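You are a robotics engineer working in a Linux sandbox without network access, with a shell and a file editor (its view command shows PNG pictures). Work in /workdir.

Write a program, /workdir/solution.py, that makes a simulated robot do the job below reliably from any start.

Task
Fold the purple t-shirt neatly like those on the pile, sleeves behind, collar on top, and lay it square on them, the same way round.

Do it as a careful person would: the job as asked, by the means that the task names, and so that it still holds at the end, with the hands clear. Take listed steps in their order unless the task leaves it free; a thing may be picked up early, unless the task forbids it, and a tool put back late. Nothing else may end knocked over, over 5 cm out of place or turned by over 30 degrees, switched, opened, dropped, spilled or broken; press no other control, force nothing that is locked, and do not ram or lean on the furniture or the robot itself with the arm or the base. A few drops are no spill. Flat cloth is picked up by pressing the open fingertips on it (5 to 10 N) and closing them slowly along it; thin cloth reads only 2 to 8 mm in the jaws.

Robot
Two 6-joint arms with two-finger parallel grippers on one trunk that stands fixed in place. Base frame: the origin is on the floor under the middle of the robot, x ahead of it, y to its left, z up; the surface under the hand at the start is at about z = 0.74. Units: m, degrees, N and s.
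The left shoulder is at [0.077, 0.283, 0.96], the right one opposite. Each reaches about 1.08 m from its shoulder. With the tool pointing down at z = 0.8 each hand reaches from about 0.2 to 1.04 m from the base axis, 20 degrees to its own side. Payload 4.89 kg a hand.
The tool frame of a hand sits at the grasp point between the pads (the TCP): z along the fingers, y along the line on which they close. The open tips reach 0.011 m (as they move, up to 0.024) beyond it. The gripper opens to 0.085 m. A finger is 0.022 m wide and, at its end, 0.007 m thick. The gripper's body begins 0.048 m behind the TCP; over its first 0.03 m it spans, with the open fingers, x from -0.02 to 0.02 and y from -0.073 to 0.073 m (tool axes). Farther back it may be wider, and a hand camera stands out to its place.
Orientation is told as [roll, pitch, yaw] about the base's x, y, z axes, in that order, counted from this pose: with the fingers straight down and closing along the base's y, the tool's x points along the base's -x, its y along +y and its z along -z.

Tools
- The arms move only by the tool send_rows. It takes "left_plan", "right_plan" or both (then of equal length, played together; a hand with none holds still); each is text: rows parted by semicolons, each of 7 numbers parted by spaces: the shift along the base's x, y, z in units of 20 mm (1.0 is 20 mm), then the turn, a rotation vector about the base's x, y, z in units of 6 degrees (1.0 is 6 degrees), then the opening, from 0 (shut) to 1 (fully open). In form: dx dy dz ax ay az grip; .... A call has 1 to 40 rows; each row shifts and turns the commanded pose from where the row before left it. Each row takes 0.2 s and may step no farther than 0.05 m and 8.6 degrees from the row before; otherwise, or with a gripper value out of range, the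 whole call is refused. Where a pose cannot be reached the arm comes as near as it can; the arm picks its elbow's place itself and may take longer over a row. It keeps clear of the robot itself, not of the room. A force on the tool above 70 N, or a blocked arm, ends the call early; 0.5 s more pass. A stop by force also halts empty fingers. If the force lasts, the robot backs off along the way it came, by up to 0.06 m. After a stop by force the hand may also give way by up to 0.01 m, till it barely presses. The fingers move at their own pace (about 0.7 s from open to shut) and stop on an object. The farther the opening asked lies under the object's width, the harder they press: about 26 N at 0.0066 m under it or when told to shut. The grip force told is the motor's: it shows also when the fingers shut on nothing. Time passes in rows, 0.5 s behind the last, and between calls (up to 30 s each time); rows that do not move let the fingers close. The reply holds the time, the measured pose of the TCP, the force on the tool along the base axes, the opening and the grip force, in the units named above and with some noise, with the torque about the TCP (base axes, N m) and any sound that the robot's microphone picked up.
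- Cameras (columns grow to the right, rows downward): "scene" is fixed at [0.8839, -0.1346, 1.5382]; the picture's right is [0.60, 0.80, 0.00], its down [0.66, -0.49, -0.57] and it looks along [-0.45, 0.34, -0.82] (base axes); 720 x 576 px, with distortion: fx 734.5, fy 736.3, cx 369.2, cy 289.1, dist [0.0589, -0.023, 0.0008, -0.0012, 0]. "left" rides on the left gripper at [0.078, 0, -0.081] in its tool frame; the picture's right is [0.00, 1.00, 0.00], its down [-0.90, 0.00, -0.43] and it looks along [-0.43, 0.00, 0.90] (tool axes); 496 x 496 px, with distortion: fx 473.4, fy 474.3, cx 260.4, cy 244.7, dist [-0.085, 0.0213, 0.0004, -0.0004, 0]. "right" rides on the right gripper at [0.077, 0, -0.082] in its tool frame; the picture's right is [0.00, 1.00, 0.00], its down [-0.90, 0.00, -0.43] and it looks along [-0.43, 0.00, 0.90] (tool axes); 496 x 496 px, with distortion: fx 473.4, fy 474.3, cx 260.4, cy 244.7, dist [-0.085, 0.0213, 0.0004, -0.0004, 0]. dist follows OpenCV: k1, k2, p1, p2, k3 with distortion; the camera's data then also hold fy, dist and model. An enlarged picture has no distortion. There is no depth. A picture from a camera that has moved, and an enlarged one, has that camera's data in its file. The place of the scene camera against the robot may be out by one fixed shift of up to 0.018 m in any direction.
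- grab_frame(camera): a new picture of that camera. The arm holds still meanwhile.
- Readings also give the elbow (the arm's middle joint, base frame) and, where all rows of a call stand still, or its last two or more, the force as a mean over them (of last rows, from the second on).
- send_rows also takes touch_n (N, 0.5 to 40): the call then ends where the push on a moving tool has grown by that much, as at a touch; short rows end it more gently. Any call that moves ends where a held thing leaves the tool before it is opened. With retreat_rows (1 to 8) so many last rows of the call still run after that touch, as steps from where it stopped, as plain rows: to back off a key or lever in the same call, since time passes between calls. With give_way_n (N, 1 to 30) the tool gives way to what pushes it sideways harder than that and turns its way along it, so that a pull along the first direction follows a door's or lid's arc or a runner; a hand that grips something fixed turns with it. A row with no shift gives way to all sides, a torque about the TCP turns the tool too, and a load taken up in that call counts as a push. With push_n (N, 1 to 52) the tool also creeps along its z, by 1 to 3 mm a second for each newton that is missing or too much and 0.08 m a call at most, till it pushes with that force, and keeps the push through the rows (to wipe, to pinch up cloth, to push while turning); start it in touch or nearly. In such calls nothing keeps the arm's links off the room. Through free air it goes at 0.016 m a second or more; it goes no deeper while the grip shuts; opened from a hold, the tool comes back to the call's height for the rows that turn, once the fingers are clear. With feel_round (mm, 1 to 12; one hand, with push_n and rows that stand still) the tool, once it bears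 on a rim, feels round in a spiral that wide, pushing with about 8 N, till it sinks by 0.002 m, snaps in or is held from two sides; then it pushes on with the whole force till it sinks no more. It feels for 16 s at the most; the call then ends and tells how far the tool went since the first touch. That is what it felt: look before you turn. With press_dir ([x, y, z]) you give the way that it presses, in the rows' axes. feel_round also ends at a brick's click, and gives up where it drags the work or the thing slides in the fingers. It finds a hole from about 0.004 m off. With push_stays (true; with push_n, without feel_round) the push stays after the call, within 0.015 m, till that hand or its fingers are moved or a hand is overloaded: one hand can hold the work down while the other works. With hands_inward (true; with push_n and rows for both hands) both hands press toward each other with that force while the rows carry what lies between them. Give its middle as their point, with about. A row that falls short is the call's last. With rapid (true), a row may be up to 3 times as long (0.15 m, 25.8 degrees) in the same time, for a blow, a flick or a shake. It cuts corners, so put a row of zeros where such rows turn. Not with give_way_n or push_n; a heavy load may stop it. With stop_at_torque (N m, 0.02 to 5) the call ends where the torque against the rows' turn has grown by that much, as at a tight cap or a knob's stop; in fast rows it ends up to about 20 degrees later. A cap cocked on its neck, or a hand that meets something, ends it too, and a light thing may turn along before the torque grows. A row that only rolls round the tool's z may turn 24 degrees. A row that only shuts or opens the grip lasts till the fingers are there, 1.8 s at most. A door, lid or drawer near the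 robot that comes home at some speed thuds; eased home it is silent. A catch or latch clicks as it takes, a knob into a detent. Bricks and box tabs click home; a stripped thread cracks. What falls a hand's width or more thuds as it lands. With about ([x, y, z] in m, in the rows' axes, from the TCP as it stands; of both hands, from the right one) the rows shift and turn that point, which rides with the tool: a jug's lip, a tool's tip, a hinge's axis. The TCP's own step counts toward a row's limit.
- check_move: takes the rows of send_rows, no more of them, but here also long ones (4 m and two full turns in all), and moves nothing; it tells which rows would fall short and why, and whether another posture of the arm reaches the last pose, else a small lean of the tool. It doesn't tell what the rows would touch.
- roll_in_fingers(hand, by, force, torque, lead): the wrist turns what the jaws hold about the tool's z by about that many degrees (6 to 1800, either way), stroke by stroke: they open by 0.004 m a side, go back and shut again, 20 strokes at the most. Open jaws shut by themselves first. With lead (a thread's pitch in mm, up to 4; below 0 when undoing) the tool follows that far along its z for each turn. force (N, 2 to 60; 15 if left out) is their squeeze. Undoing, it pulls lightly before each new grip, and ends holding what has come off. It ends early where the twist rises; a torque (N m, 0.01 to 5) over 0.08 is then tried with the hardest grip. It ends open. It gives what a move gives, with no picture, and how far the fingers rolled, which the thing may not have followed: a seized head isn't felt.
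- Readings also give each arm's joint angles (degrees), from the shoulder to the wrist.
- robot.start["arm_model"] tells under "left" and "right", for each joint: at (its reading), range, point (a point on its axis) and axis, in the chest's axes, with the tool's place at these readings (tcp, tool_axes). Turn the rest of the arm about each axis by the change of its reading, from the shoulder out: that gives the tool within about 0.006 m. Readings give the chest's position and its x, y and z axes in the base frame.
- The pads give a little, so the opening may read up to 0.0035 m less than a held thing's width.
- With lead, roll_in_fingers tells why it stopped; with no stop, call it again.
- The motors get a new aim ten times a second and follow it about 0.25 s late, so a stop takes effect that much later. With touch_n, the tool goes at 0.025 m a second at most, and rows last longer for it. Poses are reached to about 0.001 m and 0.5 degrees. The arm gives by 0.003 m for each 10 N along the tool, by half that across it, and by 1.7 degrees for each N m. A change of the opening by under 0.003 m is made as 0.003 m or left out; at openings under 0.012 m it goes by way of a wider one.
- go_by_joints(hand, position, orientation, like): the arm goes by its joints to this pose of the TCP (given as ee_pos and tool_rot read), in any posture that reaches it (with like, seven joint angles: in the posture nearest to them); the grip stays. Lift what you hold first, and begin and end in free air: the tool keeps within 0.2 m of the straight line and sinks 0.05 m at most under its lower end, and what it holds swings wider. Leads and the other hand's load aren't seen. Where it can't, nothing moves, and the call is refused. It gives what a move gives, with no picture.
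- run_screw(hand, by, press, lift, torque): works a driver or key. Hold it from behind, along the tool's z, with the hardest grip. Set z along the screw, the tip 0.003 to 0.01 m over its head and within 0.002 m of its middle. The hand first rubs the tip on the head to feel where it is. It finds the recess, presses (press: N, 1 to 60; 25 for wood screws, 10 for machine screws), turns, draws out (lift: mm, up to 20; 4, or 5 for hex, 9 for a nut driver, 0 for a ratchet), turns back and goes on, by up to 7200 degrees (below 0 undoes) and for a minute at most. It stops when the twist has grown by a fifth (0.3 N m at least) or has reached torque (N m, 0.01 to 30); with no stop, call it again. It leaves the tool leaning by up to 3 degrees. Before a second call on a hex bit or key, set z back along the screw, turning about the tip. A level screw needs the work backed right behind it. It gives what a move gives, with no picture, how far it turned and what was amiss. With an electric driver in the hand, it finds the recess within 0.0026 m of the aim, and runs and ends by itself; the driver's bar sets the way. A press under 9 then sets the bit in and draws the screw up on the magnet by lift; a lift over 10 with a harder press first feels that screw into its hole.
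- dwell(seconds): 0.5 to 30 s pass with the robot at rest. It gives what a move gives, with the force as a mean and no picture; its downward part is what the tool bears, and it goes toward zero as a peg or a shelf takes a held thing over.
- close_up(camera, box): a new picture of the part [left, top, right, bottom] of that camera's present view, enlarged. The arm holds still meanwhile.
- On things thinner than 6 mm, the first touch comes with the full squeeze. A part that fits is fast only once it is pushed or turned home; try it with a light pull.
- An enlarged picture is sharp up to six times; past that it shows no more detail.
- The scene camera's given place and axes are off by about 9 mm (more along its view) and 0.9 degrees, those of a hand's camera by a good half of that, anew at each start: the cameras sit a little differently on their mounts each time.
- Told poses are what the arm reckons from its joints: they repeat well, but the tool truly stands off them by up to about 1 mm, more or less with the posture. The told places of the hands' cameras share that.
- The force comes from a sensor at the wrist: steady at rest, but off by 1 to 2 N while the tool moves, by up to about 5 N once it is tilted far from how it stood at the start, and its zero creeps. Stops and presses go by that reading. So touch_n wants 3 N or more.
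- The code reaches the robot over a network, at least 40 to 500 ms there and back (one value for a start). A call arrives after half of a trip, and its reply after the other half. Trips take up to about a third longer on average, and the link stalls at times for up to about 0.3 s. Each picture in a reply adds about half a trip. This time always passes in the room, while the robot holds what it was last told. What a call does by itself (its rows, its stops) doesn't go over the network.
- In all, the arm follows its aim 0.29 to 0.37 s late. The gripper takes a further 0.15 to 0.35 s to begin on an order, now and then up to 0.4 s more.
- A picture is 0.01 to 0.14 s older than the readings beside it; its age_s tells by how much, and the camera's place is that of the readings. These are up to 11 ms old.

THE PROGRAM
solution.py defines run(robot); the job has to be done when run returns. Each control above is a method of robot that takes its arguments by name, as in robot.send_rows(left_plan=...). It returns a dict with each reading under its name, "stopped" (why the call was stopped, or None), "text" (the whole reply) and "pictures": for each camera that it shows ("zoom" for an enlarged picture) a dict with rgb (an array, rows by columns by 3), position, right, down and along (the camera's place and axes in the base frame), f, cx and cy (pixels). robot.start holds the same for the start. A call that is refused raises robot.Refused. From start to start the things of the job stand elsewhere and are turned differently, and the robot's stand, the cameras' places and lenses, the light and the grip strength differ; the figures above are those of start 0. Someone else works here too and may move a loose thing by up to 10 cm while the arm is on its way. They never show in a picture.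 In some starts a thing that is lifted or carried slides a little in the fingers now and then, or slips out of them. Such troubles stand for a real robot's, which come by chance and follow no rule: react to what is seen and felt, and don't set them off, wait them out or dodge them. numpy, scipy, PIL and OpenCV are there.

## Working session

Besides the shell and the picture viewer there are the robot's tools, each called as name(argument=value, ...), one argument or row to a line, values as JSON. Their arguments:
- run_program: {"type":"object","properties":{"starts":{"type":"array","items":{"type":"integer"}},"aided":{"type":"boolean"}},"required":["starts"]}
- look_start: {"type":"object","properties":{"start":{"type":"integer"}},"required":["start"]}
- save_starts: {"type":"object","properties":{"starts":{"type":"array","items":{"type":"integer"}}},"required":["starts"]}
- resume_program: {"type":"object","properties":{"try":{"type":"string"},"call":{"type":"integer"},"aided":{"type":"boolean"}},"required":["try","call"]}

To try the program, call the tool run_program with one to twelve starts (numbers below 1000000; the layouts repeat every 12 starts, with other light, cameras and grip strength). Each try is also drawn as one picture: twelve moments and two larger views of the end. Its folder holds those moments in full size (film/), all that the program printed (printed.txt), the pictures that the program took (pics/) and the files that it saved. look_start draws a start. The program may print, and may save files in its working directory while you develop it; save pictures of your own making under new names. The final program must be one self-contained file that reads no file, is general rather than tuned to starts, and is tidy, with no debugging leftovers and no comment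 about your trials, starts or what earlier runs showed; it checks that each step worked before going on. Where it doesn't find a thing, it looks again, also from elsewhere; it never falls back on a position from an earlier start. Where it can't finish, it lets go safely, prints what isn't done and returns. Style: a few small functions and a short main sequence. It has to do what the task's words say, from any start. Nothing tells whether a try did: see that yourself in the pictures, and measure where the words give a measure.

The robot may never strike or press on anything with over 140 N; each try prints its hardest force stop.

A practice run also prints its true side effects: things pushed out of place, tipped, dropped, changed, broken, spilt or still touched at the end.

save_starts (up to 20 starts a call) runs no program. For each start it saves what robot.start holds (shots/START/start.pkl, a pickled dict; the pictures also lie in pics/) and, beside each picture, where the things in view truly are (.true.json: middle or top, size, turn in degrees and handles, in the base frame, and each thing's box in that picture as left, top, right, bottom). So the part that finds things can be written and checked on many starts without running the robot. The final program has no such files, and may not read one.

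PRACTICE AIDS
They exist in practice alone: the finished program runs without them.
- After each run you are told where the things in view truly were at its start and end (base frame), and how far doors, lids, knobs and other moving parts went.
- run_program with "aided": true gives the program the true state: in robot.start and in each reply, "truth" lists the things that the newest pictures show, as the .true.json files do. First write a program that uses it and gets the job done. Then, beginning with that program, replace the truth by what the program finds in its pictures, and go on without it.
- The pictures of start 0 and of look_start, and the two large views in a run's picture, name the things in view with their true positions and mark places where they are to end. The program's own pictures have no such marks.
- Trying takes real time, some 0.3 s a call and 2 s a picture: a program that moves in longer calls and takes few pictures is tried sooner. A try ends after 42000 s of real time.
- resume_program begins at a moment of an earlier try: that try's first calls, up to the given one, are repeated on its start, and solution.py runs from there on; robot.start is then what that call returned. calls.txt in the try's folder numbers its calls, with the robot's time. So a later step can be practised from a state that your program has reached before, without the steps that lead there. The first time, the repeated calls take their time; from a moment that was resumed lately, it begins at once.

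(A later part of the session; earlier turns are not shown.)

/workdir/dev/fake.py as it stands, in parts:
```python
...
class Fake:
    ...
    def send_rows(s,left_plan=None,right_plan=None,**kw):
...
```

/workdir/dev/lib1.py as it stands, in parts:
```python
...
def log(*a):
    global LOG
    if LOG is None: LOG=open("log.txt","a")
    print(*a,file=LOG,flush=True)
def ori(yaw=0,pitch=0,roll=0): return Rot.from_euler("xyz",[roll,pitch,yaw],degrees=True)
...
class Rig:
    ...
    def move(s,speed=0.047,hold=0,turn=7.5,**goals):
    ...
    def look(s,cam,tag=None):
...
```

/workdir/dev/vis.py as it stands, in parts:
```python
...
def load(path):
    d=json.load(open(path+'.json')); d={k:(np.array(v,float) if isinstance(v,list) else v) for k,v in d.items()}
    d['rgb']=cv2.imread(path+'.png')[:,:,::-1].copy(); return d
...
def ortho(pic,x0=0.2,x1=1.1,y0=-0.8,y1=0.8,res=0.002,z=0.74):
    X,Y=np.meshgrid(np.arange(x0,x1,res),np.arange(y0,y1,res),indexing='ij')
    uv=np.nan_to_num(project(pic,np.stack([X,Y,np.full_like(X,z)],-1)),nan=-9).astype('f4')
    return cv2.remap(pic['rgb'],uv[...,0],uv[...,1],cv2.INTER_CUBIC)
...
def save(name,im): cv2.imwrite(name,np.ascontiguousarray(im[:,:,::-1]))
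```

View /tmp/a.png

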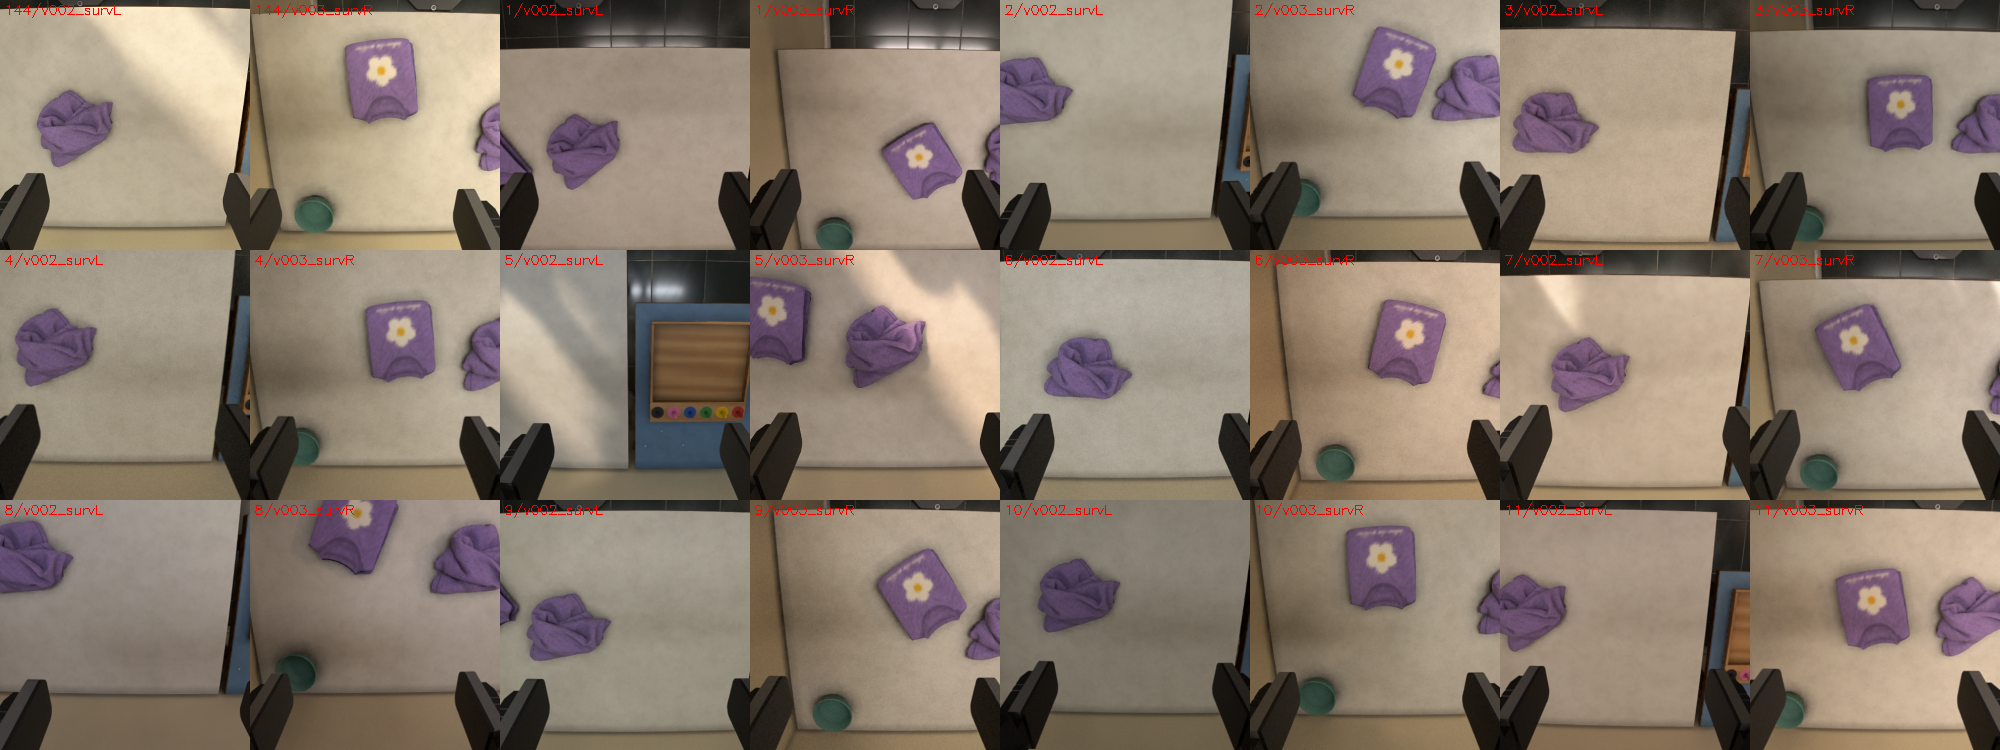

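```bash
cd /workdir/dev; cat > cal.py <<'EOF'
from vis import *
import glob, time, itertools
from scipy.optimize import least_squares
from scipy.spatial.transform import Rotation as Rot
def axes(p): return np.array([p['right'],p['down'],p['along']])
def unproject(pic,uv):
    K=np.array([[pic['f'],0,pic['cx']],[0,pic['fy'],pic['cy']],[0,0,1]])
    xy=cv2.undistortPoints(np.asarray(uv,float).reshape(-1,1,2),K,pic['dist']).reshape(-1,2)
    return np.c_[xy,np.ones(len(xy))]
def corrected(p,c):
    A=axes(p); B=Rot.from_rotvec(c[3:]).as_matrix()@A
    return dict(p,position=p['position']+c[:3]@A,right=B[0],down=B[1],along=B[2])
def feats(p):
    g=cv2.cvtColor(p['rgb'],cv2.COLOR_RGB2GRAY)
    g=cv2.createCLAHE(3,(4,4)).apply(cv2.GaussianBlur(g,(0,0),0.7))
    m=np.full(g.shape,255,np.uint8); m[280:,:125]=0; m[280:,385:]=0
    k,d=cv2.SIFT_create(1500,contrastThreshold=0.02,enable_precise_upscale=True).detectAndCompute(g,m)
    return unproject(p,[q.pt for q in k]),d
def gap(a,b,ra,rb):
    da=ra@axes(a); db=rb@axes(b); n=np.cross(da,db); nn=np.linalg.norm(n,axis=1)
    t=b['position']-a['position']
    s=np.sum(np.cross(t,db)*n,1)/nn**2; u=np.sum(np.cross(t,da)*n,1)/nn**2
    return n@t/nn, a['position']+da*s[:,None], np.hypot(s,u)
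def calibrate(pics,verbose=False):
    F=[feats(p) for p in pics]; pairs=[]
    for i,j in itertools.combinations(range(len(pics)),2):
        m=[(a.queryIdx,a.trainIdx) for a,b in cv2.BFMatcher().knnMatch(F[i][1],F[j][1],2) if a.distance<0.8*b.distance]
        if not m: continue
        m=np.array(m); ra,rb=F[i][0][m[:,0]],F[j][0][m[:,1]]
        e,P,r=gap(pics[i],pics[j],ra,rb)
        ok=(abs(e)<0.025)&(abs(P[:,2]-0.77)<0.09)
        pairs.append((i,j,ra[ok],rb[ok],r[ok]))
    sig=np.array([.004]*3+[.008]*3)
    def res(c):
        Q=[corrected(p,c*sig) for p in pics]
        return np.concatenate([gap(Q[i],Q[j],ra,rb)[0]/r*470 for i,j,ra,rb,r in pairs]+[c*0.5])
    c=least_squares(res,np.zeros(6),loss='soft_l1',f_scale=1.).x
    s=least_squares(res,c,loss='cauchy',f_scale=0.5)
    e=res(s.x)[:-6]
    sd=np.sqrt(np.diag(np.linalg.inv(s.jac.T@s.jac)))*sig*0.4
    if verbose: print([len(p[2]) for p in pairs],'med %.2f'%np.median(abs(e)),np.round(s.x*sig*1000,1),np.round(sd*1000,1))
    return s.x*sig
def flower(p):
    x=p['rgb'].astype(float)+1; o=(np.log(x[...,0]/x[...,2])>1.0)&(x[...,0]>90)&(x[...,1]>0.55*x[...,0])
    n,l,st,ce=cv2.connectedComponentsWithStats(o.astype('u1'))
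    return ce[1+np.argmax(st[1:,4])]
if __name__=="__main__":
  for s in (144,1,2,3,4,5,6,7,8,9,10,11):
    d=f'../runs/005_start{s}/'; C={}; P={}
    for h in ('left','right'):
        P[h]=[load(f[:-4]) for f in sorted(glob.glob(d+f'v*cal{h}*.png'))]
        t=time.time(); C[h]=calibrate(P[h],True)
    # cross check: left vs right views
    out=[]
    for use in (0,1):
      a=corrected(P['left'][2],C['left']*use); b=corrected(P['right'][1],C['right']*use); a2=corrected(P['left'][0],C['left']*use)
      Fa,Fb=feats(a),feats(b)
      pts=[]
      for h in P:
        p,q=[corrected(x,C[h]*use) for x in (P[h][1],P[h][3])]
      A,B=[ortho(corrected(P[h][2],C[h]*use),0.3,0.95,-0.5,0.35,0.001,0.76) for h in ('left','right')]
      ma,mb=[(x[...,2].astype(int)-x[...,1]>12).astype('f4') for x in (A,B)]
      out.append(np.round(cv2.phaseCorrelate(cv2.GaussianBlur(ma,(0,0),1),cv2.GaussianBlur(mb,(0,0),1))[0],1))
    pl=[corrected(load(f[:-4]),C['right']) for f in sorted(glob.glob(d+'v*pile*.png'))]
    e,X,_=gap(pl[0],pl[1],unproject(pl[0],flower(pl[0])),unproject(pl[1],flower(pl[1])))
    T=[t for t in json.load(open(d+'truth.json')) if 'size' in t and 'fold' in t['name']]
    T=max(T,key=lambda t:t['centre'][2]); a=np.radians(T['yaw']+90); dd=X[0,:2]-T['centre'][:2]
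    print(s,'L-R shift before/after',out,'flower',np.round(e*1000,1),'z %.4f'%X[0,2],np.round([dd@[np.cos(a),np.sin(a)],dd@[-np.sin(a),np.cos(a)]],4),'%.1fs'%(time.time()-t))
EOF
python3 cal.py
```

```text
[41, 23, 82, 74, 33, 70, 83, 43, 55, 151] med 0.26 [-2.2 -0.9  7.6  6.4 -0.7 -0.1] [0.1 0.1 0.9 0.3 0.3 1.7]
[66, 38, 52, 98, 62, 114, 126, 52, 77, 194] med 0.25 [ 6.1 -7.4  0.7 -4.8 -5.5  2.6] [0.1 0.1 1.  0.4 0.3 1.6]
144 L-R shift before/after [array([-13. ,  13.9]), array([-2.3, -0.4])] flower [-0.] z 0.7748 [-0.0331  0.0014] 0.9s
[40, 25, 70, 52, 18, 35, 47, 29, 40, 122] med 0.30 [ 0.7 -0.2 10.8 -0.1 -3.4  0.9] [0.1 0.1 1.  0.5 0.4 2.1]
[96, 27, 50, 87, 56, 71, 208, 37, 80, 93] med 0.25 [-1.2 -2.2 -5.5  7.5 -5.4  5.7] [0.1 0.1 1.4 0.4 0.3 1.7]
1 L-R shift before/after [array([-2.9,  2.4]), array([-2. ,  3.5])] flower [-0.2] z 0.7756 [-0.032   0.0009] 0.8s
[39, 32, 78, 129, 31, 47, 79, 38, 54, 119] med 0.21 [ -2.6  -5.8   0.9  -3.4 -12.    0.4] [0.1 0.1 0.7 0.3 0.3 1.5]
[33, 12, 36, 75, 16, 40, 49, 24, 26, 60] med 0.46 [ 0.8  2.2 -6.3  2.5  1.5  4. ] [0.2 0.2 1.3 0.4 0.5 2.9]
2 L-R shift before/after [array([  3.9, -15.4]), array([-2.1,  1.9])] flower [0.2] z 0.7745 [-0.0301  0.0008] 0.8s
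[24, 12, 30, 37, 11, 19, 31, 9, 16, 45] med 0.48 [-1.9 -1.   7.9 -0.8  0.5 14.6] [0.2 0.2 1.4 0.6 0.6 4.3]
[69, 25, 56, 61, 20, 94, 126, 30, 50, 93] med 0.25 [-4.2 -1.9 -1.2  1.   1.4 -0.7] [0.1 0.1 1.  0.4 0.3 1.8]
3 L-R shift before/after [array([6.7, 2.2]), array([2., 1.])] flower [0.] z 0.7740 [-0.0313  0.0033] 0.7s
[11, 5, 15, 30, 13, 15, 14, 10, 10, 24] med 0.63 [  1.8   6.4   7.2  14.3  -3.5 -13.1] [0.3 0.4 2.3 0.9 0.9 6.6]
[40, 8, 27, 50, 9, 26, 41, 13, 14, 65] med 0.44 [ 1.  -0.4 -4.6  6.9 -3.9 -0.3] [0.2 0.2 1.5 0.5 0.6 3.4]
4 L-R shift before/after [array([ 1.5, 13.4]), array([0.2, 2.8])] flower [-0.2] z 0.7752 [-0.0303  0.0039] 1.0s
[25, 30, 68, 93, 41, 64, 69, 61, 77, 220] med 0.23 [-1.5 -2.1  1.2 -1.4  9.4 -3.1] [0.1 0.1 1.3 0.4 0.3 1.5]
[31, 18, 48, 52, 38, 53, 80, 43, 58, 104] med 0.26 [-4.5  4.6  7.5 -0.9  2.3  0.5] [0.1 0.1 1.2 0.4 0.4 1.7]
5 L-R shift before/after [array([ 2.9, -6.9]), array([0.5, 1.3])] flower [0.6] z 0.7753 [-0.0324  0.0019] 0.8s
[15, 7, 30, 48, 11, 16, 37, 6, 19, 29] med 0.54 [ -2.7   2.6  -4.1  -2.7  -2.5 -15.8] [0.2 0.2 1.8 0.7 0.6 5. ]
[53, 5, 23, 56, 12, 38, 94, 22, 16, 40] med 0.39 [-1.   0.3 -1.6 -4.6  5.9 -3. ] [0.2 0.2 1.7 0.6 0.5 4. ]
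6 L-R shift before/after [array([-0.1,  8.2]), array([-2.1,  4.3])] flower [-0.2] z 0.7737 [-0.0292  0.0021] 0.9s
[60, 38, 87, 99, 38, 113, 139, 69, 59, 153] med 0.23 [-3.7  6.9  2.6  4.3 -4.7  0.4] [0.1 0.1 0.7 0.3 0.3 1.4]
[45, 22, 22, 34, 25, 55, 107, 39, 32, 64] med 0.34 [ 0.1  3.  -0.3  4.1 -1.3  0.5] [0.2 0.2 1.7 0.7 0.5 2.6]
7 L-R shift before/after [array([-3.6,  7.5]), array([-1. ,  2.7])] flower [-0.1] z 0.7744 [-0.0309  0.0008] 0.8s
[35, 15, 48, 86, 21, 65, 96, 28, 36, 103] med 0.27 [-7.2 -1.9 14.5 -0.8  0.3 -0.2] [0.1 0.1 1.  0.3 0.3 1.8]
[46, 19, 51, 94, 29, 80, 99, 36, 42, 101] med 0.29 [  4.   -2.3  -4.5  -0.3  -4.  -25.3] [0.1 0.1 1.1 0.3 0.3 2.1]
8 L-R shift before/after [array([-18.6,  -6.4]), array([ 1. , -0.9])] flower [-0.3] z 0.7745 [-0.0333  0.002 ] 0.7s
[46, 17, 79, 92, 13, 41, 85, 23, 41, 88] med 0.31 [-3.7 -2.4  8.8 -2.8 -2.  10.6] [0.1 0.1 0.9 0.3 0.3 2. ]
[54, 4, 13, 51, 12, 36, 93, 10, 15, 41] med 0.40 [-0.3 -1.7  9.8  1.3 -0.5 11.2] [0.2 0.2 1.6 0.6 0.5 3.9]
9 L-R shift before/after [array([-4.8, -1.6]), array([-1.7,  1.2])] flower [0.4] z 0.7754 [-0.0321  0.0004] 1.3s
[26, 10, 43, 73, 14, 32, 40, 25, 34, 65] med 0.34 [-1.6  0.2 -9.3 11.1  9.2  7.9] [0.2 0.2 1.1 0.4 0.4 2.7]
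[52, 16, 38, 62, 19, 55, 71, 22, 28, 97] med 0.36 [-0.1 -3.7 -2.8 10.9 -1.  -3.4] [0.2 0.1 1.1 0.4 0.4 2.3]
10 L-R shift before/after [array([-9.2,  9.1]), array([0.2, 0.2])] flower [0.] z 0.7757 [-0.0338  0.0016] 0.9s
[52, 22, 105, 93, 30, 56, 81, 40, 56, 167] med 0.22 [ 1.9 -1.6 -8.6  7.9  0.3  6.4] [0.1 0.1 0.9 0.3 0.3 1.6]
[53, 14, 63, 76, 37, 71, 88, 50, 49, 128] med 0.27 [ 4.5  0.5  1.2  1.3  1.5 12.3] [0.1 0.1 1.  0.4 0.4 1.7]
11 L-R shift before/after [array([-5. ,  0.2]), array([0.3, 0.9])] flower [0.3] z 0.7749 [-0.0323  0.0022] 0.9s
```

```bash
cd /workdir/dev
cat > e5.py <<'EOF'
def run(robot):
    g=Rig(robot)
    g.move(left=[((0.5,0.42,0.9),ori(0),0.45),((0.5,0.42,0.775),)])
    def test(name,rows,**kw):
        g.move(left=((0.5,0.42,0.7625),ori(0),0.45),hold=3)
        t=g.state["clock"]; r=robot.send_rows(left_plan=";".join(rows),**kw); g.state.update(r)
        print(name,round(r["clock"]-t,1),r["left_gripper_width"],r["left_ee_pos"][2],r["left_wrist_force"][2],r["left_grip_force"])
        g.move(left=((0.5,0.42,0.775),ori(0),0.45),hold=3)
    G=(0.34,0.22,0.11,0)
    test("still",[f"0 0 0 0 0 0 {x}" for x in G])
    test("single",["0 0 0 0 0 0 0"])
    for d in (0.03,0.06,0.12,0.25):
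        test(f"shift{d}",[f"0 {d} 0 0 0 0 {x}" for x in G])
    test("turn.1",[f"0 0 0 0 0 0.1 {x}" for x in G])
    test("turn.25",[f"0 0 0 0 0 0.25 {x}" for x in G])
    test("shift.12+2",[f"0 0.12 0 0 0 0 {x}" for x in G]+["0 0 0 0 0 0 0"]*2)
    test("push",[f"0 0.12 0 0 0 0 {x}" for x in G],push_n=7)
    test("push2",["0 0 0 0 0 0 0.45"]*2+[f"0 0.12 0 0 0 0 {x}" for x in G]+["0 0 0 0 0 0 0"]*2,push_n=7)
    for w in (0.25,0.35,0.6,0.8,0):
        g.move(left=((0.5,0.42,0.772),ori(0),w),hold=3)
        g.move(left=((0.5,0.42,0.74),),touch_n=4); r=robot.dwell(seconds=0.5); g.state.update(r)
        print("contact",w,r["left_gripper_width"],r["left_ee_pos"][2],r["left_mean force"][2])
        g.move(left=((0.5,0.42,0.775),))
    for t in (20,40):
        g.move(left=((0.5,0.42,0.78),ori(0,-t),0.45),hold=3)
        g.move(left=((0.5,0.42,0.74),),touch_n=4); r=robot.dwell(seconds=0.5); g.state.update(r)
        print("pitch",t,r["left_ee_pos"][2],r["left_mean force"][2])
        g.move(left=((0.5,0.42,0.78),))
    g.move(left=((0.5,0.42,0.9),ori(0),0.45))
    for w in (1,0.45,0):
        g.move(left=(None,None,w),hold=2); g.look("left",f"w{w}")
EOF
cat lib1.py e5.py > ../solution.py
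```

```text
(no output)
```

run_program(
  starts=[0],
)

```text
start 0: the program ran to its end; ended at 115 s after 69 calls; force stops 0; side effects: none; picture: runs/006_start0/film.png
truly, at the start (base frame, m): purple t-shirt middle [0.683, 0.095, 0.766], its own corners (two of the hem, then the upper outer ends) [[0.702, 0.094, 0.741], [0.652, 0.138, 0.741], [0.62, 0.166, 0.745], [0.768, 0.045, 0.741]], the middle of its top edge [0.647, 0.204, 0.741], 24% lying open; folded purple t-shirt middle [0.53, -0.288, 0.771], turned -84.0 degrees; folded purple t-shirt middle [0.542, -0.279, 0.75], turned -86.0 degrees
truly, at the end (base frame, m): purple t-shirt middle [0.683, 0.095, 0.766], its own corners (two of the hem, then the upper outer ends) [[0.702, 0.094, 0.741], [0.652, 0.138, 0.741], [0.62, 0.166, 0.745], [0.768, 0.045, 0.741]], the middle of its top edge [0.647, 0.204, 0.741], 24% lying open; folded purple t-shirt middle [0.53, -0.288, 0.771], turned -84.0 degrees; folded purple t-shirt middle [0.542, -0.279, 0.75], turned -86.0 degrees
still 7.2 0.0 0.7641 5.9 1.7
single 1.5 0.0 0.7641 3.4 21.1
shift0.03 7.6 0.0 0.7639 6.1 0.0
shift0.06 1.6 0.0 0.7639 4.9 21.1
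shift0.12 1.6 0.0 0.7641 6.0 20.1
shift0.25 1.6 0.0 0.7639 3.4 21.2
turn.1 1.6 0.0 0.7637 3.1 20.8
turn.25 1.6 0.0 0.7641 6.2 19.2
shift.12+2 2.0 0.0 0.7641 5.7 21.1
push 1.6 0.0 0.7639 3.9 21.1
push2 2.4 0.0 0.7639 9.2 20.9
contact 0.25 0.0207 0.7642 0.61
contact 0.35 0.03 0.7638 0.56
contact 0.6 0.0507 0.7609 1.07
contact 0.8 0.0681 0.7571 1.04
contact 0 0.0 0.7638 0.86
pitch 20 0.7653 1.33
pitch 40 0.7647 1.64
```

```bash
cd /workdir/dev; python3 -c "
from cal import *
ims=[]
for s in (144,2,8,9):
    d=f'../runs/005_start{s}/'
    C=calibrate([load(f[:-4]) for f in sorted(glob.glob(d+f'v*calright*.png'))])
    p=corrected(load(glob.glob(d+'v*pile0.png')[0][:-4]),C)
    TT=[t for t in json.load(open(d+'truth.json')) if 'size' in t and 'fold' in t['name']]
    c=TT[0]['centre']; x0,y0=c[0]-0.18,c[1]-0.18
    im=ortho(p,x0,x0+.36,y0,y0+.36,0.0008,0.775)[:449,:449].copy()
    for T in TT:
        a=np.radians(T['yaw']+90); u=np.array([np.cos(a),np.sin(a)]); v=np.array([-u[1],u[0]])
        q=np.array([np.array(T['centre'][:2])+i*u*.1145+j*v*.0945 for i,j in ((1,1),(1,-1),(-1,-1),(-1,1))])
        cv2.polylines(im,[((q-[x0,y0])/0.0008)[:,::-1].round().astype(np.int32)],True,(255,255,0) if T['centre'][2]>0.76 else (0,255,255),1)
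    ims.append(im)
save('/tmp/a.png',np.hstack(ims))
"
```

```text
(no output)
```

View /tmp/a.png

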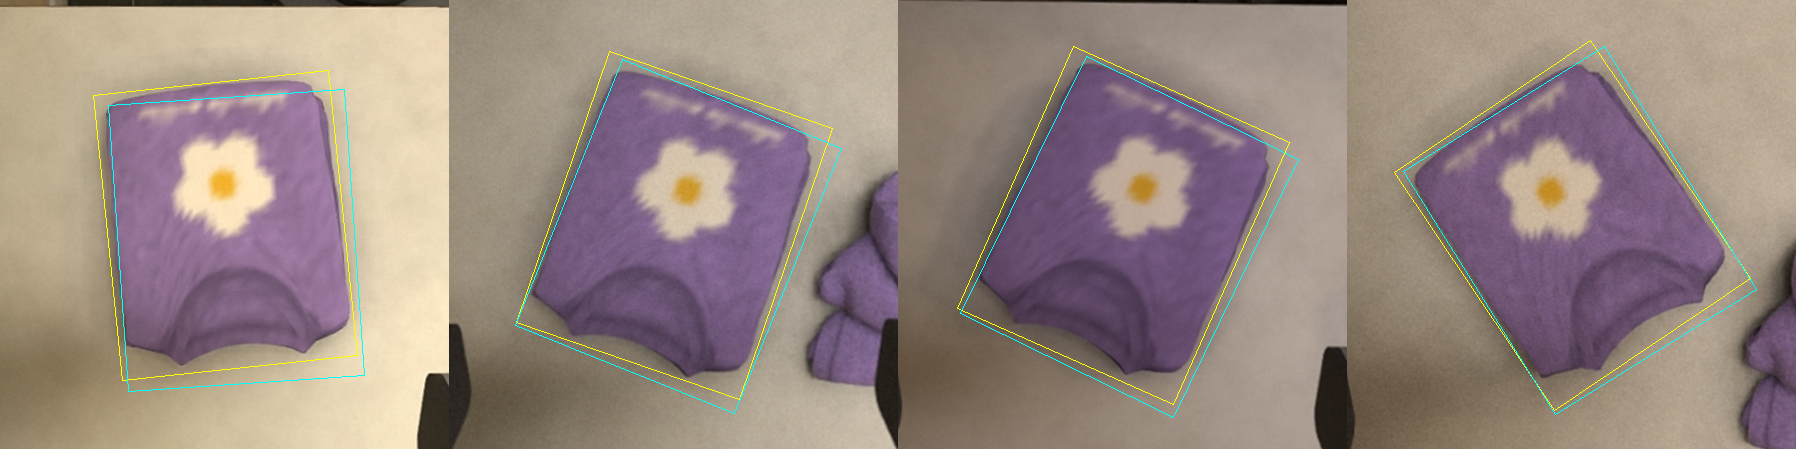

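```bash
cd /workdir/dev
cat > p1_motion.py <<'EOF'
"""Spread the loose purple t-shirt, fold it like those on the pile and lay it on them."""
import itertools
from collections import namedtuple

import cv2
import numpy as np
from scipy.ndimage import binary_fill_holes, gaussian_filter1d
from scipy.optimize import least_squares
from scipy.spatial.transform import Rotation

HANDS = ("left", "right")
SIDE = {"left": 1, "right": -1}
SHOULDER = {hand: np.array([0.06, 0.42 * SIDE[hand], 0.96]) for hand in HANDS}
UP = np.array([0.0, 0.0, 1.0])
TABLE = 0.74
TIPS = 0.024        # how far nearly shut fingertips reach beyond the TCP
STROKE = 0.085      # opening of the jaws at grip 1
REACH = 0.795       # longest distance from shoulder to wrist that is asked of an arm


class Mishap(Exception):
    """A step did not have the effect that it should have."""


def unit(v):
    return np.asarray(v, float) / np.linalg.norm(v)


def left_of(v):
    return np.array([-v[1], v[0]])


def bearing(v):
    return np.degrees(np.arctan2(v[1], v[0]))


def heading(degrees):
    return np.array([np.cos(np.radians(degrees)), np.sin(np.radians(degrees))])


# ------------------------------------------------------------------ arms

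def pose(xy, z, yaw, grip, tilt=(0, 0)):
    """A hand's pose. The fingers lean from straight down toward `tilt`, by its length in degrees."""
    return np.array([xy[0], xy[1], z, yaw, tilt[0], tilt[1], grip], float)


def turn_of(p):
    return Rotation.from_rotvec([p[5], -p[4], 0], degrees=True) * Rotation.from_euler("z", p[3], degrees=True)


def arm_span(hand, p):
    """Distance from the shoulder to the first wrist joint at this pose."""
    fingers = turn_of(p).apply(-UP)
    wrist = p[:3] - 0.242 * fingers - SHOULDER[hand]
    offset = np.degrees(np.arcsin(min(1.0, 0.134 / np.linalg.norm(wrist[:2]))))
    normal = np.append(left_of(heading(bearing(wrist) + SIDE[hand] * offset)), 0)
    wrist -= 0.1 * unit(np.cross(fingers, normal))
    return np.linalg.norm(wrist - normal * (wrist @ normal))


def leaned(hand, p):
    """The pose with the fingers leaning outward as little as it takes to reach it."""
    p, outward = p.copy(), unit(p[:2] - SHOULDER[hand][:2])
    while arm_span(hand, p) > REACH and p[4:6] @ outward < 65:
        p[4:6] += outward
    return p


class Arms:
    """Moves the hands through poses and keeps the latest readings."""

    def __init__(self, robot):
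        self.robot, self.readings = robot, dict(robot.start)
        self.grip = dict.fromkeys(HANDS, 1.0)

    def turn(self, hand):
        return Rotation.from_euler("xyz", self.readings[hand + "_tool_rot"], degrees=True)

    def at(self, hand):
        place, turn = self.readings[hand + "_ee_pos"], self.turn(hand)
        fingers = turn.apply(-UP)
        tilt = fingers[:2] * np.degrees(1 / np.sinc(np.arccos(min(1.0, -fingers[2])) / np.pi))
        p = pose(place, place[2], 0, self.grip[hand], tilt)
        p[3] = (turn_of(p).inv() * turn).as_rotvec(degrees=True)[2]
        return p

    def holds(self, hand):
        return self.grip[hand] == 0 and self.readings[hand + "_gripper_width"] > 0.0008

    def move(self, paths, step=0.047, **options):
        """Take the hands together through their lists of poses, each leg in one row or more."""
        rows = {hand: [self.at(hand)] for hand in paths}
        for leg in zip(*paths.values()):
            legs = {hand: (rows[hand][-1], goal) for hand, goal in zip(paths, leg)}
            count = max(1, *(int(np.ceil(np.linalg.norm(b[:3] - a[:3]) / step)) for a, b in legs.values()))
            for count in range(count, count + 80):
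                part = {hand: [leaned(hand, p) for p in np.linspace(a, b, count + 1)[1:]]
                        for hand, (a, b) in legs.items()}
                if all(np.linalg.norm(np.diff([rows[hand][-1]] + part[hand], axis=0)[:, 3:6], axis=1).max() < 8.2
                       for hand in paths):
                    break
            for hand in paths:
                rows[hand] += part[hand]
        for first in range(0, len(rows[hand]) - 1, 40):
            plans = {hand + "_plan": self.plan(rows[hand][first:first + 41]) for hand in paths}
            self.readings.update(self.robot.send_rows(**plans, **options))
            self.grip.update({hand: rows[hand][first:first + 41][-1][6] for hand in paths})
            stopped = self.readings["stopped"]
            if stopped and "as much as was asked" in stopped:
                return
            if stopped:
                raise Mishap(stopped)
        if any(np.linalg.norm(self.at(hand)[:3] - rows[hand][-1][:3]) > 0.03 for hand in paths):
            raise Mishap("a hand fell short of its goal")

    @staticmethod
    def plan(poses):
        rows = [[*(b[:3] - a[:3]) / 0.02, *(turn_of(b) * turn_of(a).inv()).as_rotvec(degrees=True) / 6, b[6]]
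                for a, b in zip(poses, poses[1:])]
        return "; ".join(" ".join(f"{v:.4f}" for v in row) for row in rows)


EOF
cat > p2_vision.py <<'EOF'
# ------------------------------------------------------------------ cameras

CELL = 0.001                        # maps of the table: rows run along x, columns along y
ORIGIN = np.array([0.1, -1.15])
MAP_SHAPE = (1150, 1950)

View = namedtuple("View", "rgb seen purple")


def places(cells):
    return ORIGIN + CELL * np.asarray(cells, float)


def cells(points):
    return np.clip(np.round((np.asarray(points) - ORIGIN) / CELL).astype(int), 0, np.array(MAP_SHAPE) - 1)


def grown(mask, margin):
    return cv2.distanceTransform(np.uint8(~mask), cv2.DIST_L2, 3) <= margin / CELL


def filled(polygon):
    return cv2.fillPoly(np.zeros(MAP_SHAPE, np.uint8), [np.int32(cells(polygon)[:, ::-1])], 1) > 0


def axes(picture):
    return np.array([picture["right"], picture["down"], picture["along"]])


def lens(picture):
    matrix = [[picture["f"], 0, picture["cx"]], [0, picture["fy"], picture["cy"]], [0, 0, 1]]
    return np.array(matrix), np.asarray(picture["dist"], float)


def corrected(picture, error):
    """The picture with its camera shifted and turned in its own axes."""
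    right, down, along = Rotation.from_rotvec(error[3:]).as_matrix() @ axes(picture)
    return dict(picture, position=picture["position"] + error[:3] @ axes(picture), right=right, down=down, along=along)


def finger_mask(picture, hand_pose, width):
    """The pixels that the fingers leave free."""
    free = np.full(picture["rgb"].shape[:2], 255, np.uint8)
    for side in (-1, 1):
        box = [(x, side * (width / 2 + y), -z) for x in (-0.016, 0.016)
               for y, z in ((-0.004, 0.028), (0.016, 0.028), (-0.004, -0.03), (0.05, -0.02))]
        rays = (turn_of(hand_pose).apply(box) + hand_pose[:3] - picture["position"]) @ axes(picture).T
        pixels = (rays / rays[:, 2:]) @ lens(picture)[0][:2].T
        cv2.fillConvexPoly(free, cv2.convexHull(np.int32(pixels)), 0)
    return free


def top_view(picture, height):
    """The picture as a map of the level plane at this height."""
    to_ray = axes(picture) @ np.column_stack([(0, CELL, 0), (CELL, 0, 0), np.append(ORIGIN, height) - picture["position"]])
    u, v = cv2.initUndistortRectifyMap(*lens(picture), None, np.linalg.inv(to_ray), MAP_SHAPE[::-1], cv2.CV_32FC1)
    red, green, blue = cv2.split(np.log(cv2.GaussianBlur(np.float32(picture["rgb"]), (0, 0), 0.8) + 6))
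    magenta = red + blue - 2 * green
    magenta -= np.percentile(magenta[(picture["free"] > 0) & (green > np.percentile(green, 70))], 30)
    purple = np.float32((magenta > 0.2) & (blue > red - 0.25))
    seen = cv2.remap(picture["free"], u, v, cv2.INTER_LINEAR) == 255
    return View(cv2.remap(picture["rgb"], u, v, cv2.INTER_CUBIC), seen, seen & (cv2.remap(purple, u, v, cv2.INTER_LINEAR) > 0.5))


def mosaic(pictures, height):
    """One map from several pictures; the earlier ones count where they overlap."""
    rgb, seen, purple = top_view(pictures[0], height)
    for picture in pictures[1:]:
        view = top_view(picture, height)
        new = view.seen & ~seen
        rgb[new], seen[new], purple[new] = view.rgb[new], True, view.purple[new]
    return View(rgb, seen, purple)


def features(picture):
    grey = cv2.GaussianBlur(cv2.cvtColor(picture["rgb"], cv2.COLOR_RGB2GRAY), (0, 0), 0.7)
    sift = cv2.SIFT_create(1500, contrastThreshold=0.02, enable_precise_upscale=True)
    keys, descriptors = sift.detectAndCompute(cv2.createCLAHE(3, (4, 4)).apply(grey), picture["free"])
    rays = cv2.undistortPoints(np.array([[key.pt] for key in keys]), *lens(picture))[:, 0]
    return np.column_stack([rays, np.ones(len(rays))]), descriptors


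def crossing(a, b, rays_a, rays_b):
    """By how much matched rays of two pictures miss each other, where, and how far off."""
    da, db, base = rays_a @ axes(a), rays_b @ axes(b), b["position"] - a["position"]
    normal = np.cross(da, db)
    size = np.linalg.norm(normal, axis=1)
    along_a, along_b = (np.sum(np.cross(base, d) * normal, axis=1) / size ** 2 for d in (db, da))
    return normal @ base / size, a["position"] + da * along_a[:, None], np.hypot(along_a, along_b)


def mounting_error(pictures):
    """The correction of a hand camera that makes its pictures agree, and how many matches bear it out."""
    found, pairs = [features(picture) for picture in pictures], []
    for i, j in itertools.combinations(range(len(pictures)), 2):
        matches = [(a.queryIdx, a.trainIdx) for a, b in cv2.BFMatcher().knnMatch(found[i][1], found[j][1], 2)
                   if a.distance < 0.8 * b.distance]
        if matches:
            rays_a, rays_b = (found[k][0][index] for k, index in zip((i, j), np.transpose(matches)))
            miss, point, distance = crossing(pictures[i], pictures[j], rays_a, rays_b)
            good = (abs(miss) < 0.025) & (abs(point[:, 2] - TABLE - 0.03) < 0.09)
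            pairs.append((i, j, rays_a[good], rays_b[good], pictures[i]["f"] / distance[good]))
    spread = np.repeat([0.004, 0.008], 3)

    def misses(x):
        moved = [corrected(picture, x * spread) for picture in pictures]
        return np.concatenate([crossing(moved[i], moved[j], a, b)[0] * scale for i, j, a, b, scale in pairs] + [x / 2])

    fit = least_squares(misses, least_squares(misses, np.zeros(6), loss="soft_l1").x, loss="cauchy", f_scale=0.5)
    return fit.x * spread, np.sum(abs(fit.fun) < 1)


# ------------------------------------------------------------------ shapes on the table

class Frame(namedtuple("Frame", "origin axis")):
    """Coordinates on the table: along a shirt toward its collar, and to the left of that."""

    def world(self, local):
        return self.origin + np.asarray(local) @ [self.axis, left_of(self.axis)]

    def local(self, world):
        return (np.asarray(world) - self.origin) @ np.transpose([self.axis, left_of(self.axis)])


class Pile(namedtuple("Pile", "frame length width")):
    def outline(self):
        return self.frame.world(np.array([(-1, -1), (-1, 1), (1, 1), (1, -1)]) * (self.length / 2, self.width / 2))


def blobs(mask, least):
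    """The connected parts of a mask with at least this area, the largest first."""
    _, labels, stats, _ = cv2.connectedComponentsWithStats(np.uint8(mask))
    areas = stats[:, cv2.CC_STAT_AREA] * CELL ** 2
    return [labels == i for i in np.argsort(-areas) if i and areas[i] >= least]


def solid(mask):
    """The mask without specks and holes."""
    mask = cv2.morphologyEx(np.uint8(mask), cv2.MORPH_OPEN, np.ones((3, 3), np.uint8))
    outlines = cv2.findContours(mask, cv2.RETR_EXTERNAL, cv2.CHAIN_APPROX_NONE)[0]
    return cv2.drawContours(np.zeros_like(mask), [c for c in outlines if len(c) > 150], -1, 1, -1) > 0


def points_of(mask):
    return places(np.argwhere(mask))


def outline(mask):
    """The rim of a blob, counterclockwise, a point every 2 mm."""
    rim = max(cv2.findContours(np.uint8(mask), cv2.RETR_EXTERNAL, cv2.CHAIN_APPROX_NONE)[0], key=len)
    rim = gaussian_filter1d(places(rim[:, 0, ::-1]), 2, axis=0, mode="wrap")
    rim = rim if cv2.contourArea(np.float32(rim), oriented=True) > 0 else rim[::-1]
    run = np.append(0, np.cumsum(np.linalg.norm(np.diff(rim, axis=0), axis=1)))
    return np.column_stack([np.interp(np.arange(0, run[-1], 0.002), run, c) for c in rim.T])


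def flowers(view, region):
    """The orange centres of the prints within a region."""
    red, green, blue = cv2.split(np.float32(view.rgb) + 6)
    orange = region & (red > 2 * blue) & (green > 1.4 * blue)
    return [points_of(blob).mean(axis=0) for blob in blobs(orange, 0.00008)]


def box_around(points, axis, swing):
    """The tightest box around points whose length lies within `swing` degrees of `axis`."""
    best = None
    for angle in bearing(axis) + np.arange(-swing, swing + 0.1, 0.5):
        low, high = np.percentile(Frame(np.zeros(2), heading(angle)).local(points), [0.5, 99.5], axis=0)
        if best is None or np.prod(high - low) < best[0]:
            best = np.prod(high - low), Frame(Frame(np.zeros(2), heading(angle)).world((low + high) / 2), heading(angle)), high - low
    return best[1], *best[2]


def read_folded(view, flower):
    """The folded shirt around a flower, as a Pile, and how well it fills its box."""
    cloth = solid(view.purple)
    light = points_of(cloth & ~view.purple & ~grown(~cloth, 0.003)) - flower
    script = light[abs(np.linalg.norm(light, axis=1) - 0.072) < 0.022]
    if len(script) < 50:
        return None, 0
    frame = Frame(flower, -unit(script.mean(axis=0)))
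    points = points_of(cloth)[::7]
    for margin in (0.02, 0.008):
        local = frame.local(points)
        near = (abs(local[:, 0] - 0.03) < 0.115 + margin) & (abs(local[:, 1]) < 0.095 + margin)
        box, length, width = box_around(points[near], frame.axis, 12)
        frame = Frame(flower, box.axis)
    return Pile(box, length, width), near.sum() * 7 * CELL ** 2 / (length * width)


def table_edge(view, start, direction):
    """How far the table goes from a point, along the base's x or y: to the first sharp straight edge."""
    level = np.log(cv2.GaussianBlur(np.float32(view.rgb).mean(axis=2), (0, 0), 1.5) + 6)
    level[~view.seen | grown(view.purple, 0.02)] = np.nan
    run = np.arange(0, 0.9, 0.002)
    grid = np.stack(np.meshgrid(run, np.arange(-0.2, 0.2, 0.004), indexing="ij"), axis=-1)
    rows, columns = np.moveaxis(cells(Frame(start, np.asarray(direction, float)).world(grid)), -1, 0)
    steps = level[rows[:-5], columns[:-5]] - level[rows[5:], columns[5:]]
    for distance, step, seen in zip(run, steps, view.seen[rows, columns]):
        step = step[~np.isnan(step)]
        if seen.mean() < 0.1 or len(step) > 20 and np.median(step) > 0.3:
            break
    return distance + 0.005


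# ------------------------------------------------------------------ reading the loose shirt

LENGTH, HALF_WIDTH = 0.43, 0.155
HALF_SHAPE = [(0, HALF_WIDTH), (0.255, HALF_WIDTH), (0.25, 0.19), (0.335, 0.23), (0.39, 0.118), (LENGTH, 0.05), (0.415, 0.02)]
SHAPE = np.array(HALF_SHAPE + [(a, -b) for a, b in reversed(HALF_SHAPE)])

Corner = namedtuple("Corner", "index place inward angle")


def corners(rim):
    """The convex corners of a rim."""
    back, ahead = (np.roll(rim, shift, axis=0) - rim for shift in (14, -14))
    angle = (bearing(back.T) - bearing(ahead.T)) % 360
    sharpest = np.min([np.roll(angle, shift) for shift in range(-12, 13)], axis=0)
    return [Corner(i, rim[i], heading(bearing(ahead[i]) + angle[i] / 2), angle[i])
            for i in np.flatnonzero((angle == sharpest) & (angle < 145))]


def stitching(view, rim):
    """For each point of a rim, how clearly a thin dark line runs beside it as on a hem."""
    grey = np.log(np.float32(view.rgb).mean(axis=2) + 6)
    along = np.roll(rim, -5, axis=0) - np.roll(rim, 5, axis=0)
    inward = left_of(along.T).T / np.linalg.norm(along, axis=1)[:, None]
    depths = np.arange(0.005, 0.0285, 0.001)
    rows, columns = np.moveaxis(np.float32((rim[:, None] + depths[:, None] * inward[:, None] - ORIGIN) / CELL), -1, 0)
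    band = gaussian_filter1d(cv2.remap(grey, columns, rows, cv2.INTER_LINEAR), 4, axis=0, mode="wrap")
    dips = np.minimum(band[:, :-8], band[:, 8:]) - band[:, 4:-4]
    return np.clip(dips[:, 2:-3].max(axis=1) / 0.05, 0, 1)


def overlap(mask, frame, shape=SHAPE):
    model = filled(frame.world(shape))
    return np.sum(mask & model) / np.sum(mask | model)


def hem_candidates(view, shirt):
    """Pairs of corners that could be the ends of the hem, the likeliest first, with their scores."""
    rim = outline(shirt)
    stitches, found = stitching(view, rim), []
    for a, b in itertools.permutations(corners(rim), 2):
        span, between = np.linalg.norm(b.place - a.place), np.arange(a.index, a.index + (b.index - a.index) % len(rim)) % len(rim)
        if 0.17 < span < 0.335 and 0.002 * len(between) < min(0.37, 1.35 * span):
            frame = Frame((a.place + b.place) / 2, left_of(unit(b.place - a.place)))
            found.append((overlap(shirt, frame), stitches[between].mean(), span, a, b, frame))
    return found


EOF
cat > t_vis.py <<'EOF'
import glob, json, sys, time
exec(open('p1_motion.py').read()+open('p2_vision.py').read())
def load(path):
    d=json.load(open(path+'.json')); d={k:(np.array(v,float) if isinstance(v,list) else v) for k,v in d.items()}
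    d['rgb']=cv2.imread(path+'.png')[:,:,::-1].copy()
    if 'hand_pose' in d: d['free']=finger_mask(d,d['hand_pose'],d['width']); return d
    A=axes(d); zt=0.9025*A[2]-0.43*A[1]; yt=A[0]; xt=np.cross(yt,zt)
    tcp=d['position']-0.078*xt+0.081*zt
    class R: start={'left_ee_pos':tcp,'left_tool_rot':Rotation.from_matrix(np.column_stack([-xt,yt,-zt])).as_euler('xyz',degrees=True)}
    d['free']=finger_mask(d,Arms(R).at('left'),0.085)
    return d
def crop(im,mask,size=600):
    c=np.argwhere(mask); c=((c.min(0)+c.max(0))//2)
    im=np.pad(im,((size,size),(size,size),(0,0))); return im[c[0]+size//2:c[0]+size*3//2,c[1]+size//2:c[1]+size*3//2]
def pt(p): return tuple(int(v) for v in cells(p)[::-1])
def sheet(ims,cols,scale,name='/tmp/a.png'):
    ims=[cv2.resize(m,None,fx=scale,fy=scale,interpolation=cv2.INTER_AREA) for m in ims]
    while len(ims)%cols: ims.append(ims[0]*0)
    cv2.imwrite(name,np.vstack([np.hstack(ims[i:i+cols]) for i in range(0,len(ims),cols)])[:,:,::-1])
if __name__=="__main__":
  for s in (144,1,2,3,4,5,6,7,8,9,10,11):
    d=f'../runs/005_start{s}/'; t=time.time()
    E={h:mounting_error([load(f[:-4]) for f in sorted(glob.glob(d+f'v*cal{h}*.png'))]) for h in HANDS}
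    g=lambda n,h: corrected(load(glob.glob(d+f'v*{n}.png')[0][:-4]),E[h][0])
    v=top_view(g('pile0','right'),0.772); F=flowers(v,solid(v.purple)); pile,fill=read_folded(v,F[0])
    T=[t for t in json.load(open(d+'truth.json')) if 'size' in t and 'fold' in t['name']]; T=max(T,key=lambda t:t['centre'][2])
    heap=[t for t in json.load(open(d+'truth.json')) if t['name']=='purple t-shirt'][0]['centre'][:2]
    m=mosaic([g('survL','left'),g('survR','right')],TABLE)
    print(s,[E[h][1] for h in HANDS],len(F),'err',np.round(pile.frame.local(T['centre'][:2]),4),round(bearing(pile.frame.axis)-90-T['yaw'],1),'size %.3f %.3f fill %.2f'%(pile.length,pile.width,fill),'near %.3f left %.3f'%(heap[0]-table_edge(m,np.array(heap),(-1,0)),heap[1]+table_edge(m,np.array(heap),(0,1))),'%.1f'%(time.time()-t))
  ims=[]
  for f in sorted(glob.glob('../runs/004_start*/v*flat*.png')):
    p=load(f[:-4]); v=top_view(p,0.745); sh=blobs(solid(v.purple),0.01)[0]; rim=outline(sh); im=v.rgb.copy(); im[~v.seen]//=3
    for q,s_ in zip(rim,stitching(v,rim)): cv2.circle(im,pt(q),2,(int(255*s_),int(255*s_),0),-1)
    for c in corners(rim): cv2.circle(im,pt(c.place),6,(255,0,0),2)
    H=sorted(hem_candidates(v,sh),key=lambda h:-(h[0]+0.5*h[1]))
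    for h,col in zip(H[:2],((0,255,0),(0,128,255))): cv2.line(im,pt(h[3].place),pt(h[4].place),col,2)
    im=crop(im,sh).copy()
    for i,h in enumerate(H[:2]): cv2.putText(im,'%.2f %.2f %.2f'%h[:3],(5,560+30*i),0,1,(255,0,0),2)
    ims.append(im)
  sheet(ims,6,0.52)
EOF
python3 t_vis.py
```

```text
144 [np.int64(574), np.int64(795)] 1 err [ 0.0047 -0.0008] 0.6 size 0.213 0.179 fill 0.99 near 0.352 left 0.592 1.6
1 [np.int64(400), np.int64(710)] 1 err [0.004  0.0001] -1.8 size 0.212 0.178 fill 0.99 near 0.452 left 0.635 1.2
2 [np.int64(577), np.int64(281)] 1 err [0.0018 0.0001] -1.3 size 0.212 0.177 fill 0.99 near 0.307 left 0.542 1.3
3 [np.int64(163), np.int64(548)] 1 err [ 0.0027 -0.0026] -0.0 size 0.212 0.178 fill 0.99 near 0.401 left 0.542 1.3
4 [np.int64(92), np.int64(225)] 1 err [ 0.0016 -0.0028] -1.7 size 0.212 0.177 fill 0.99 near 0.313 left 0.545 1.5
5 [np.int64(652), np.int64(439)] 1 err [ 0.0036 -0.0005] -0.2 size 0.213 0.177 fill 1.00 near 0.334 left 0.243 1.3
6 [np.int64(156), np.int64(287)] 1 err [ 0.0005 -0.0016] -0.7 size 0.213 0.178 fill 0.99 near 0.350 left 0.641 1.7
7 [np.int64(785), np.int64(391)] 1 err [ 0.0028 -0.0001] -0.8 size 0.210 0.177 fill 0.99 near 0.400 left 0.594 1.4
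8 [np.int64(468), np.int64(502)] 1 err [ 0.0051 -0.0007] -1.8 size 0.212 0.177 fill 0.99 near 0.323 left 0.545 1.1
9 [np.int64(438), np.int64(261)] 1 err [ 0.0034 -0.0002] 0.3 size 0.212 0.178 fill 0.99 near 0.356 left 0.633 1.3
10 [np.int64(298), np.int64(377)] 1 err [0.0055 0.0004] -2.5 size 0.212 0.176 fill 0.99 near 0.316 left 0.592 1.3
11 [np.int64(625), np.int64(551)] 1 err [ 0.0038 -0.0013] -0.6 size 0.213 0.179 fill 0.99 near 0.349 left 0.495 1.2
```

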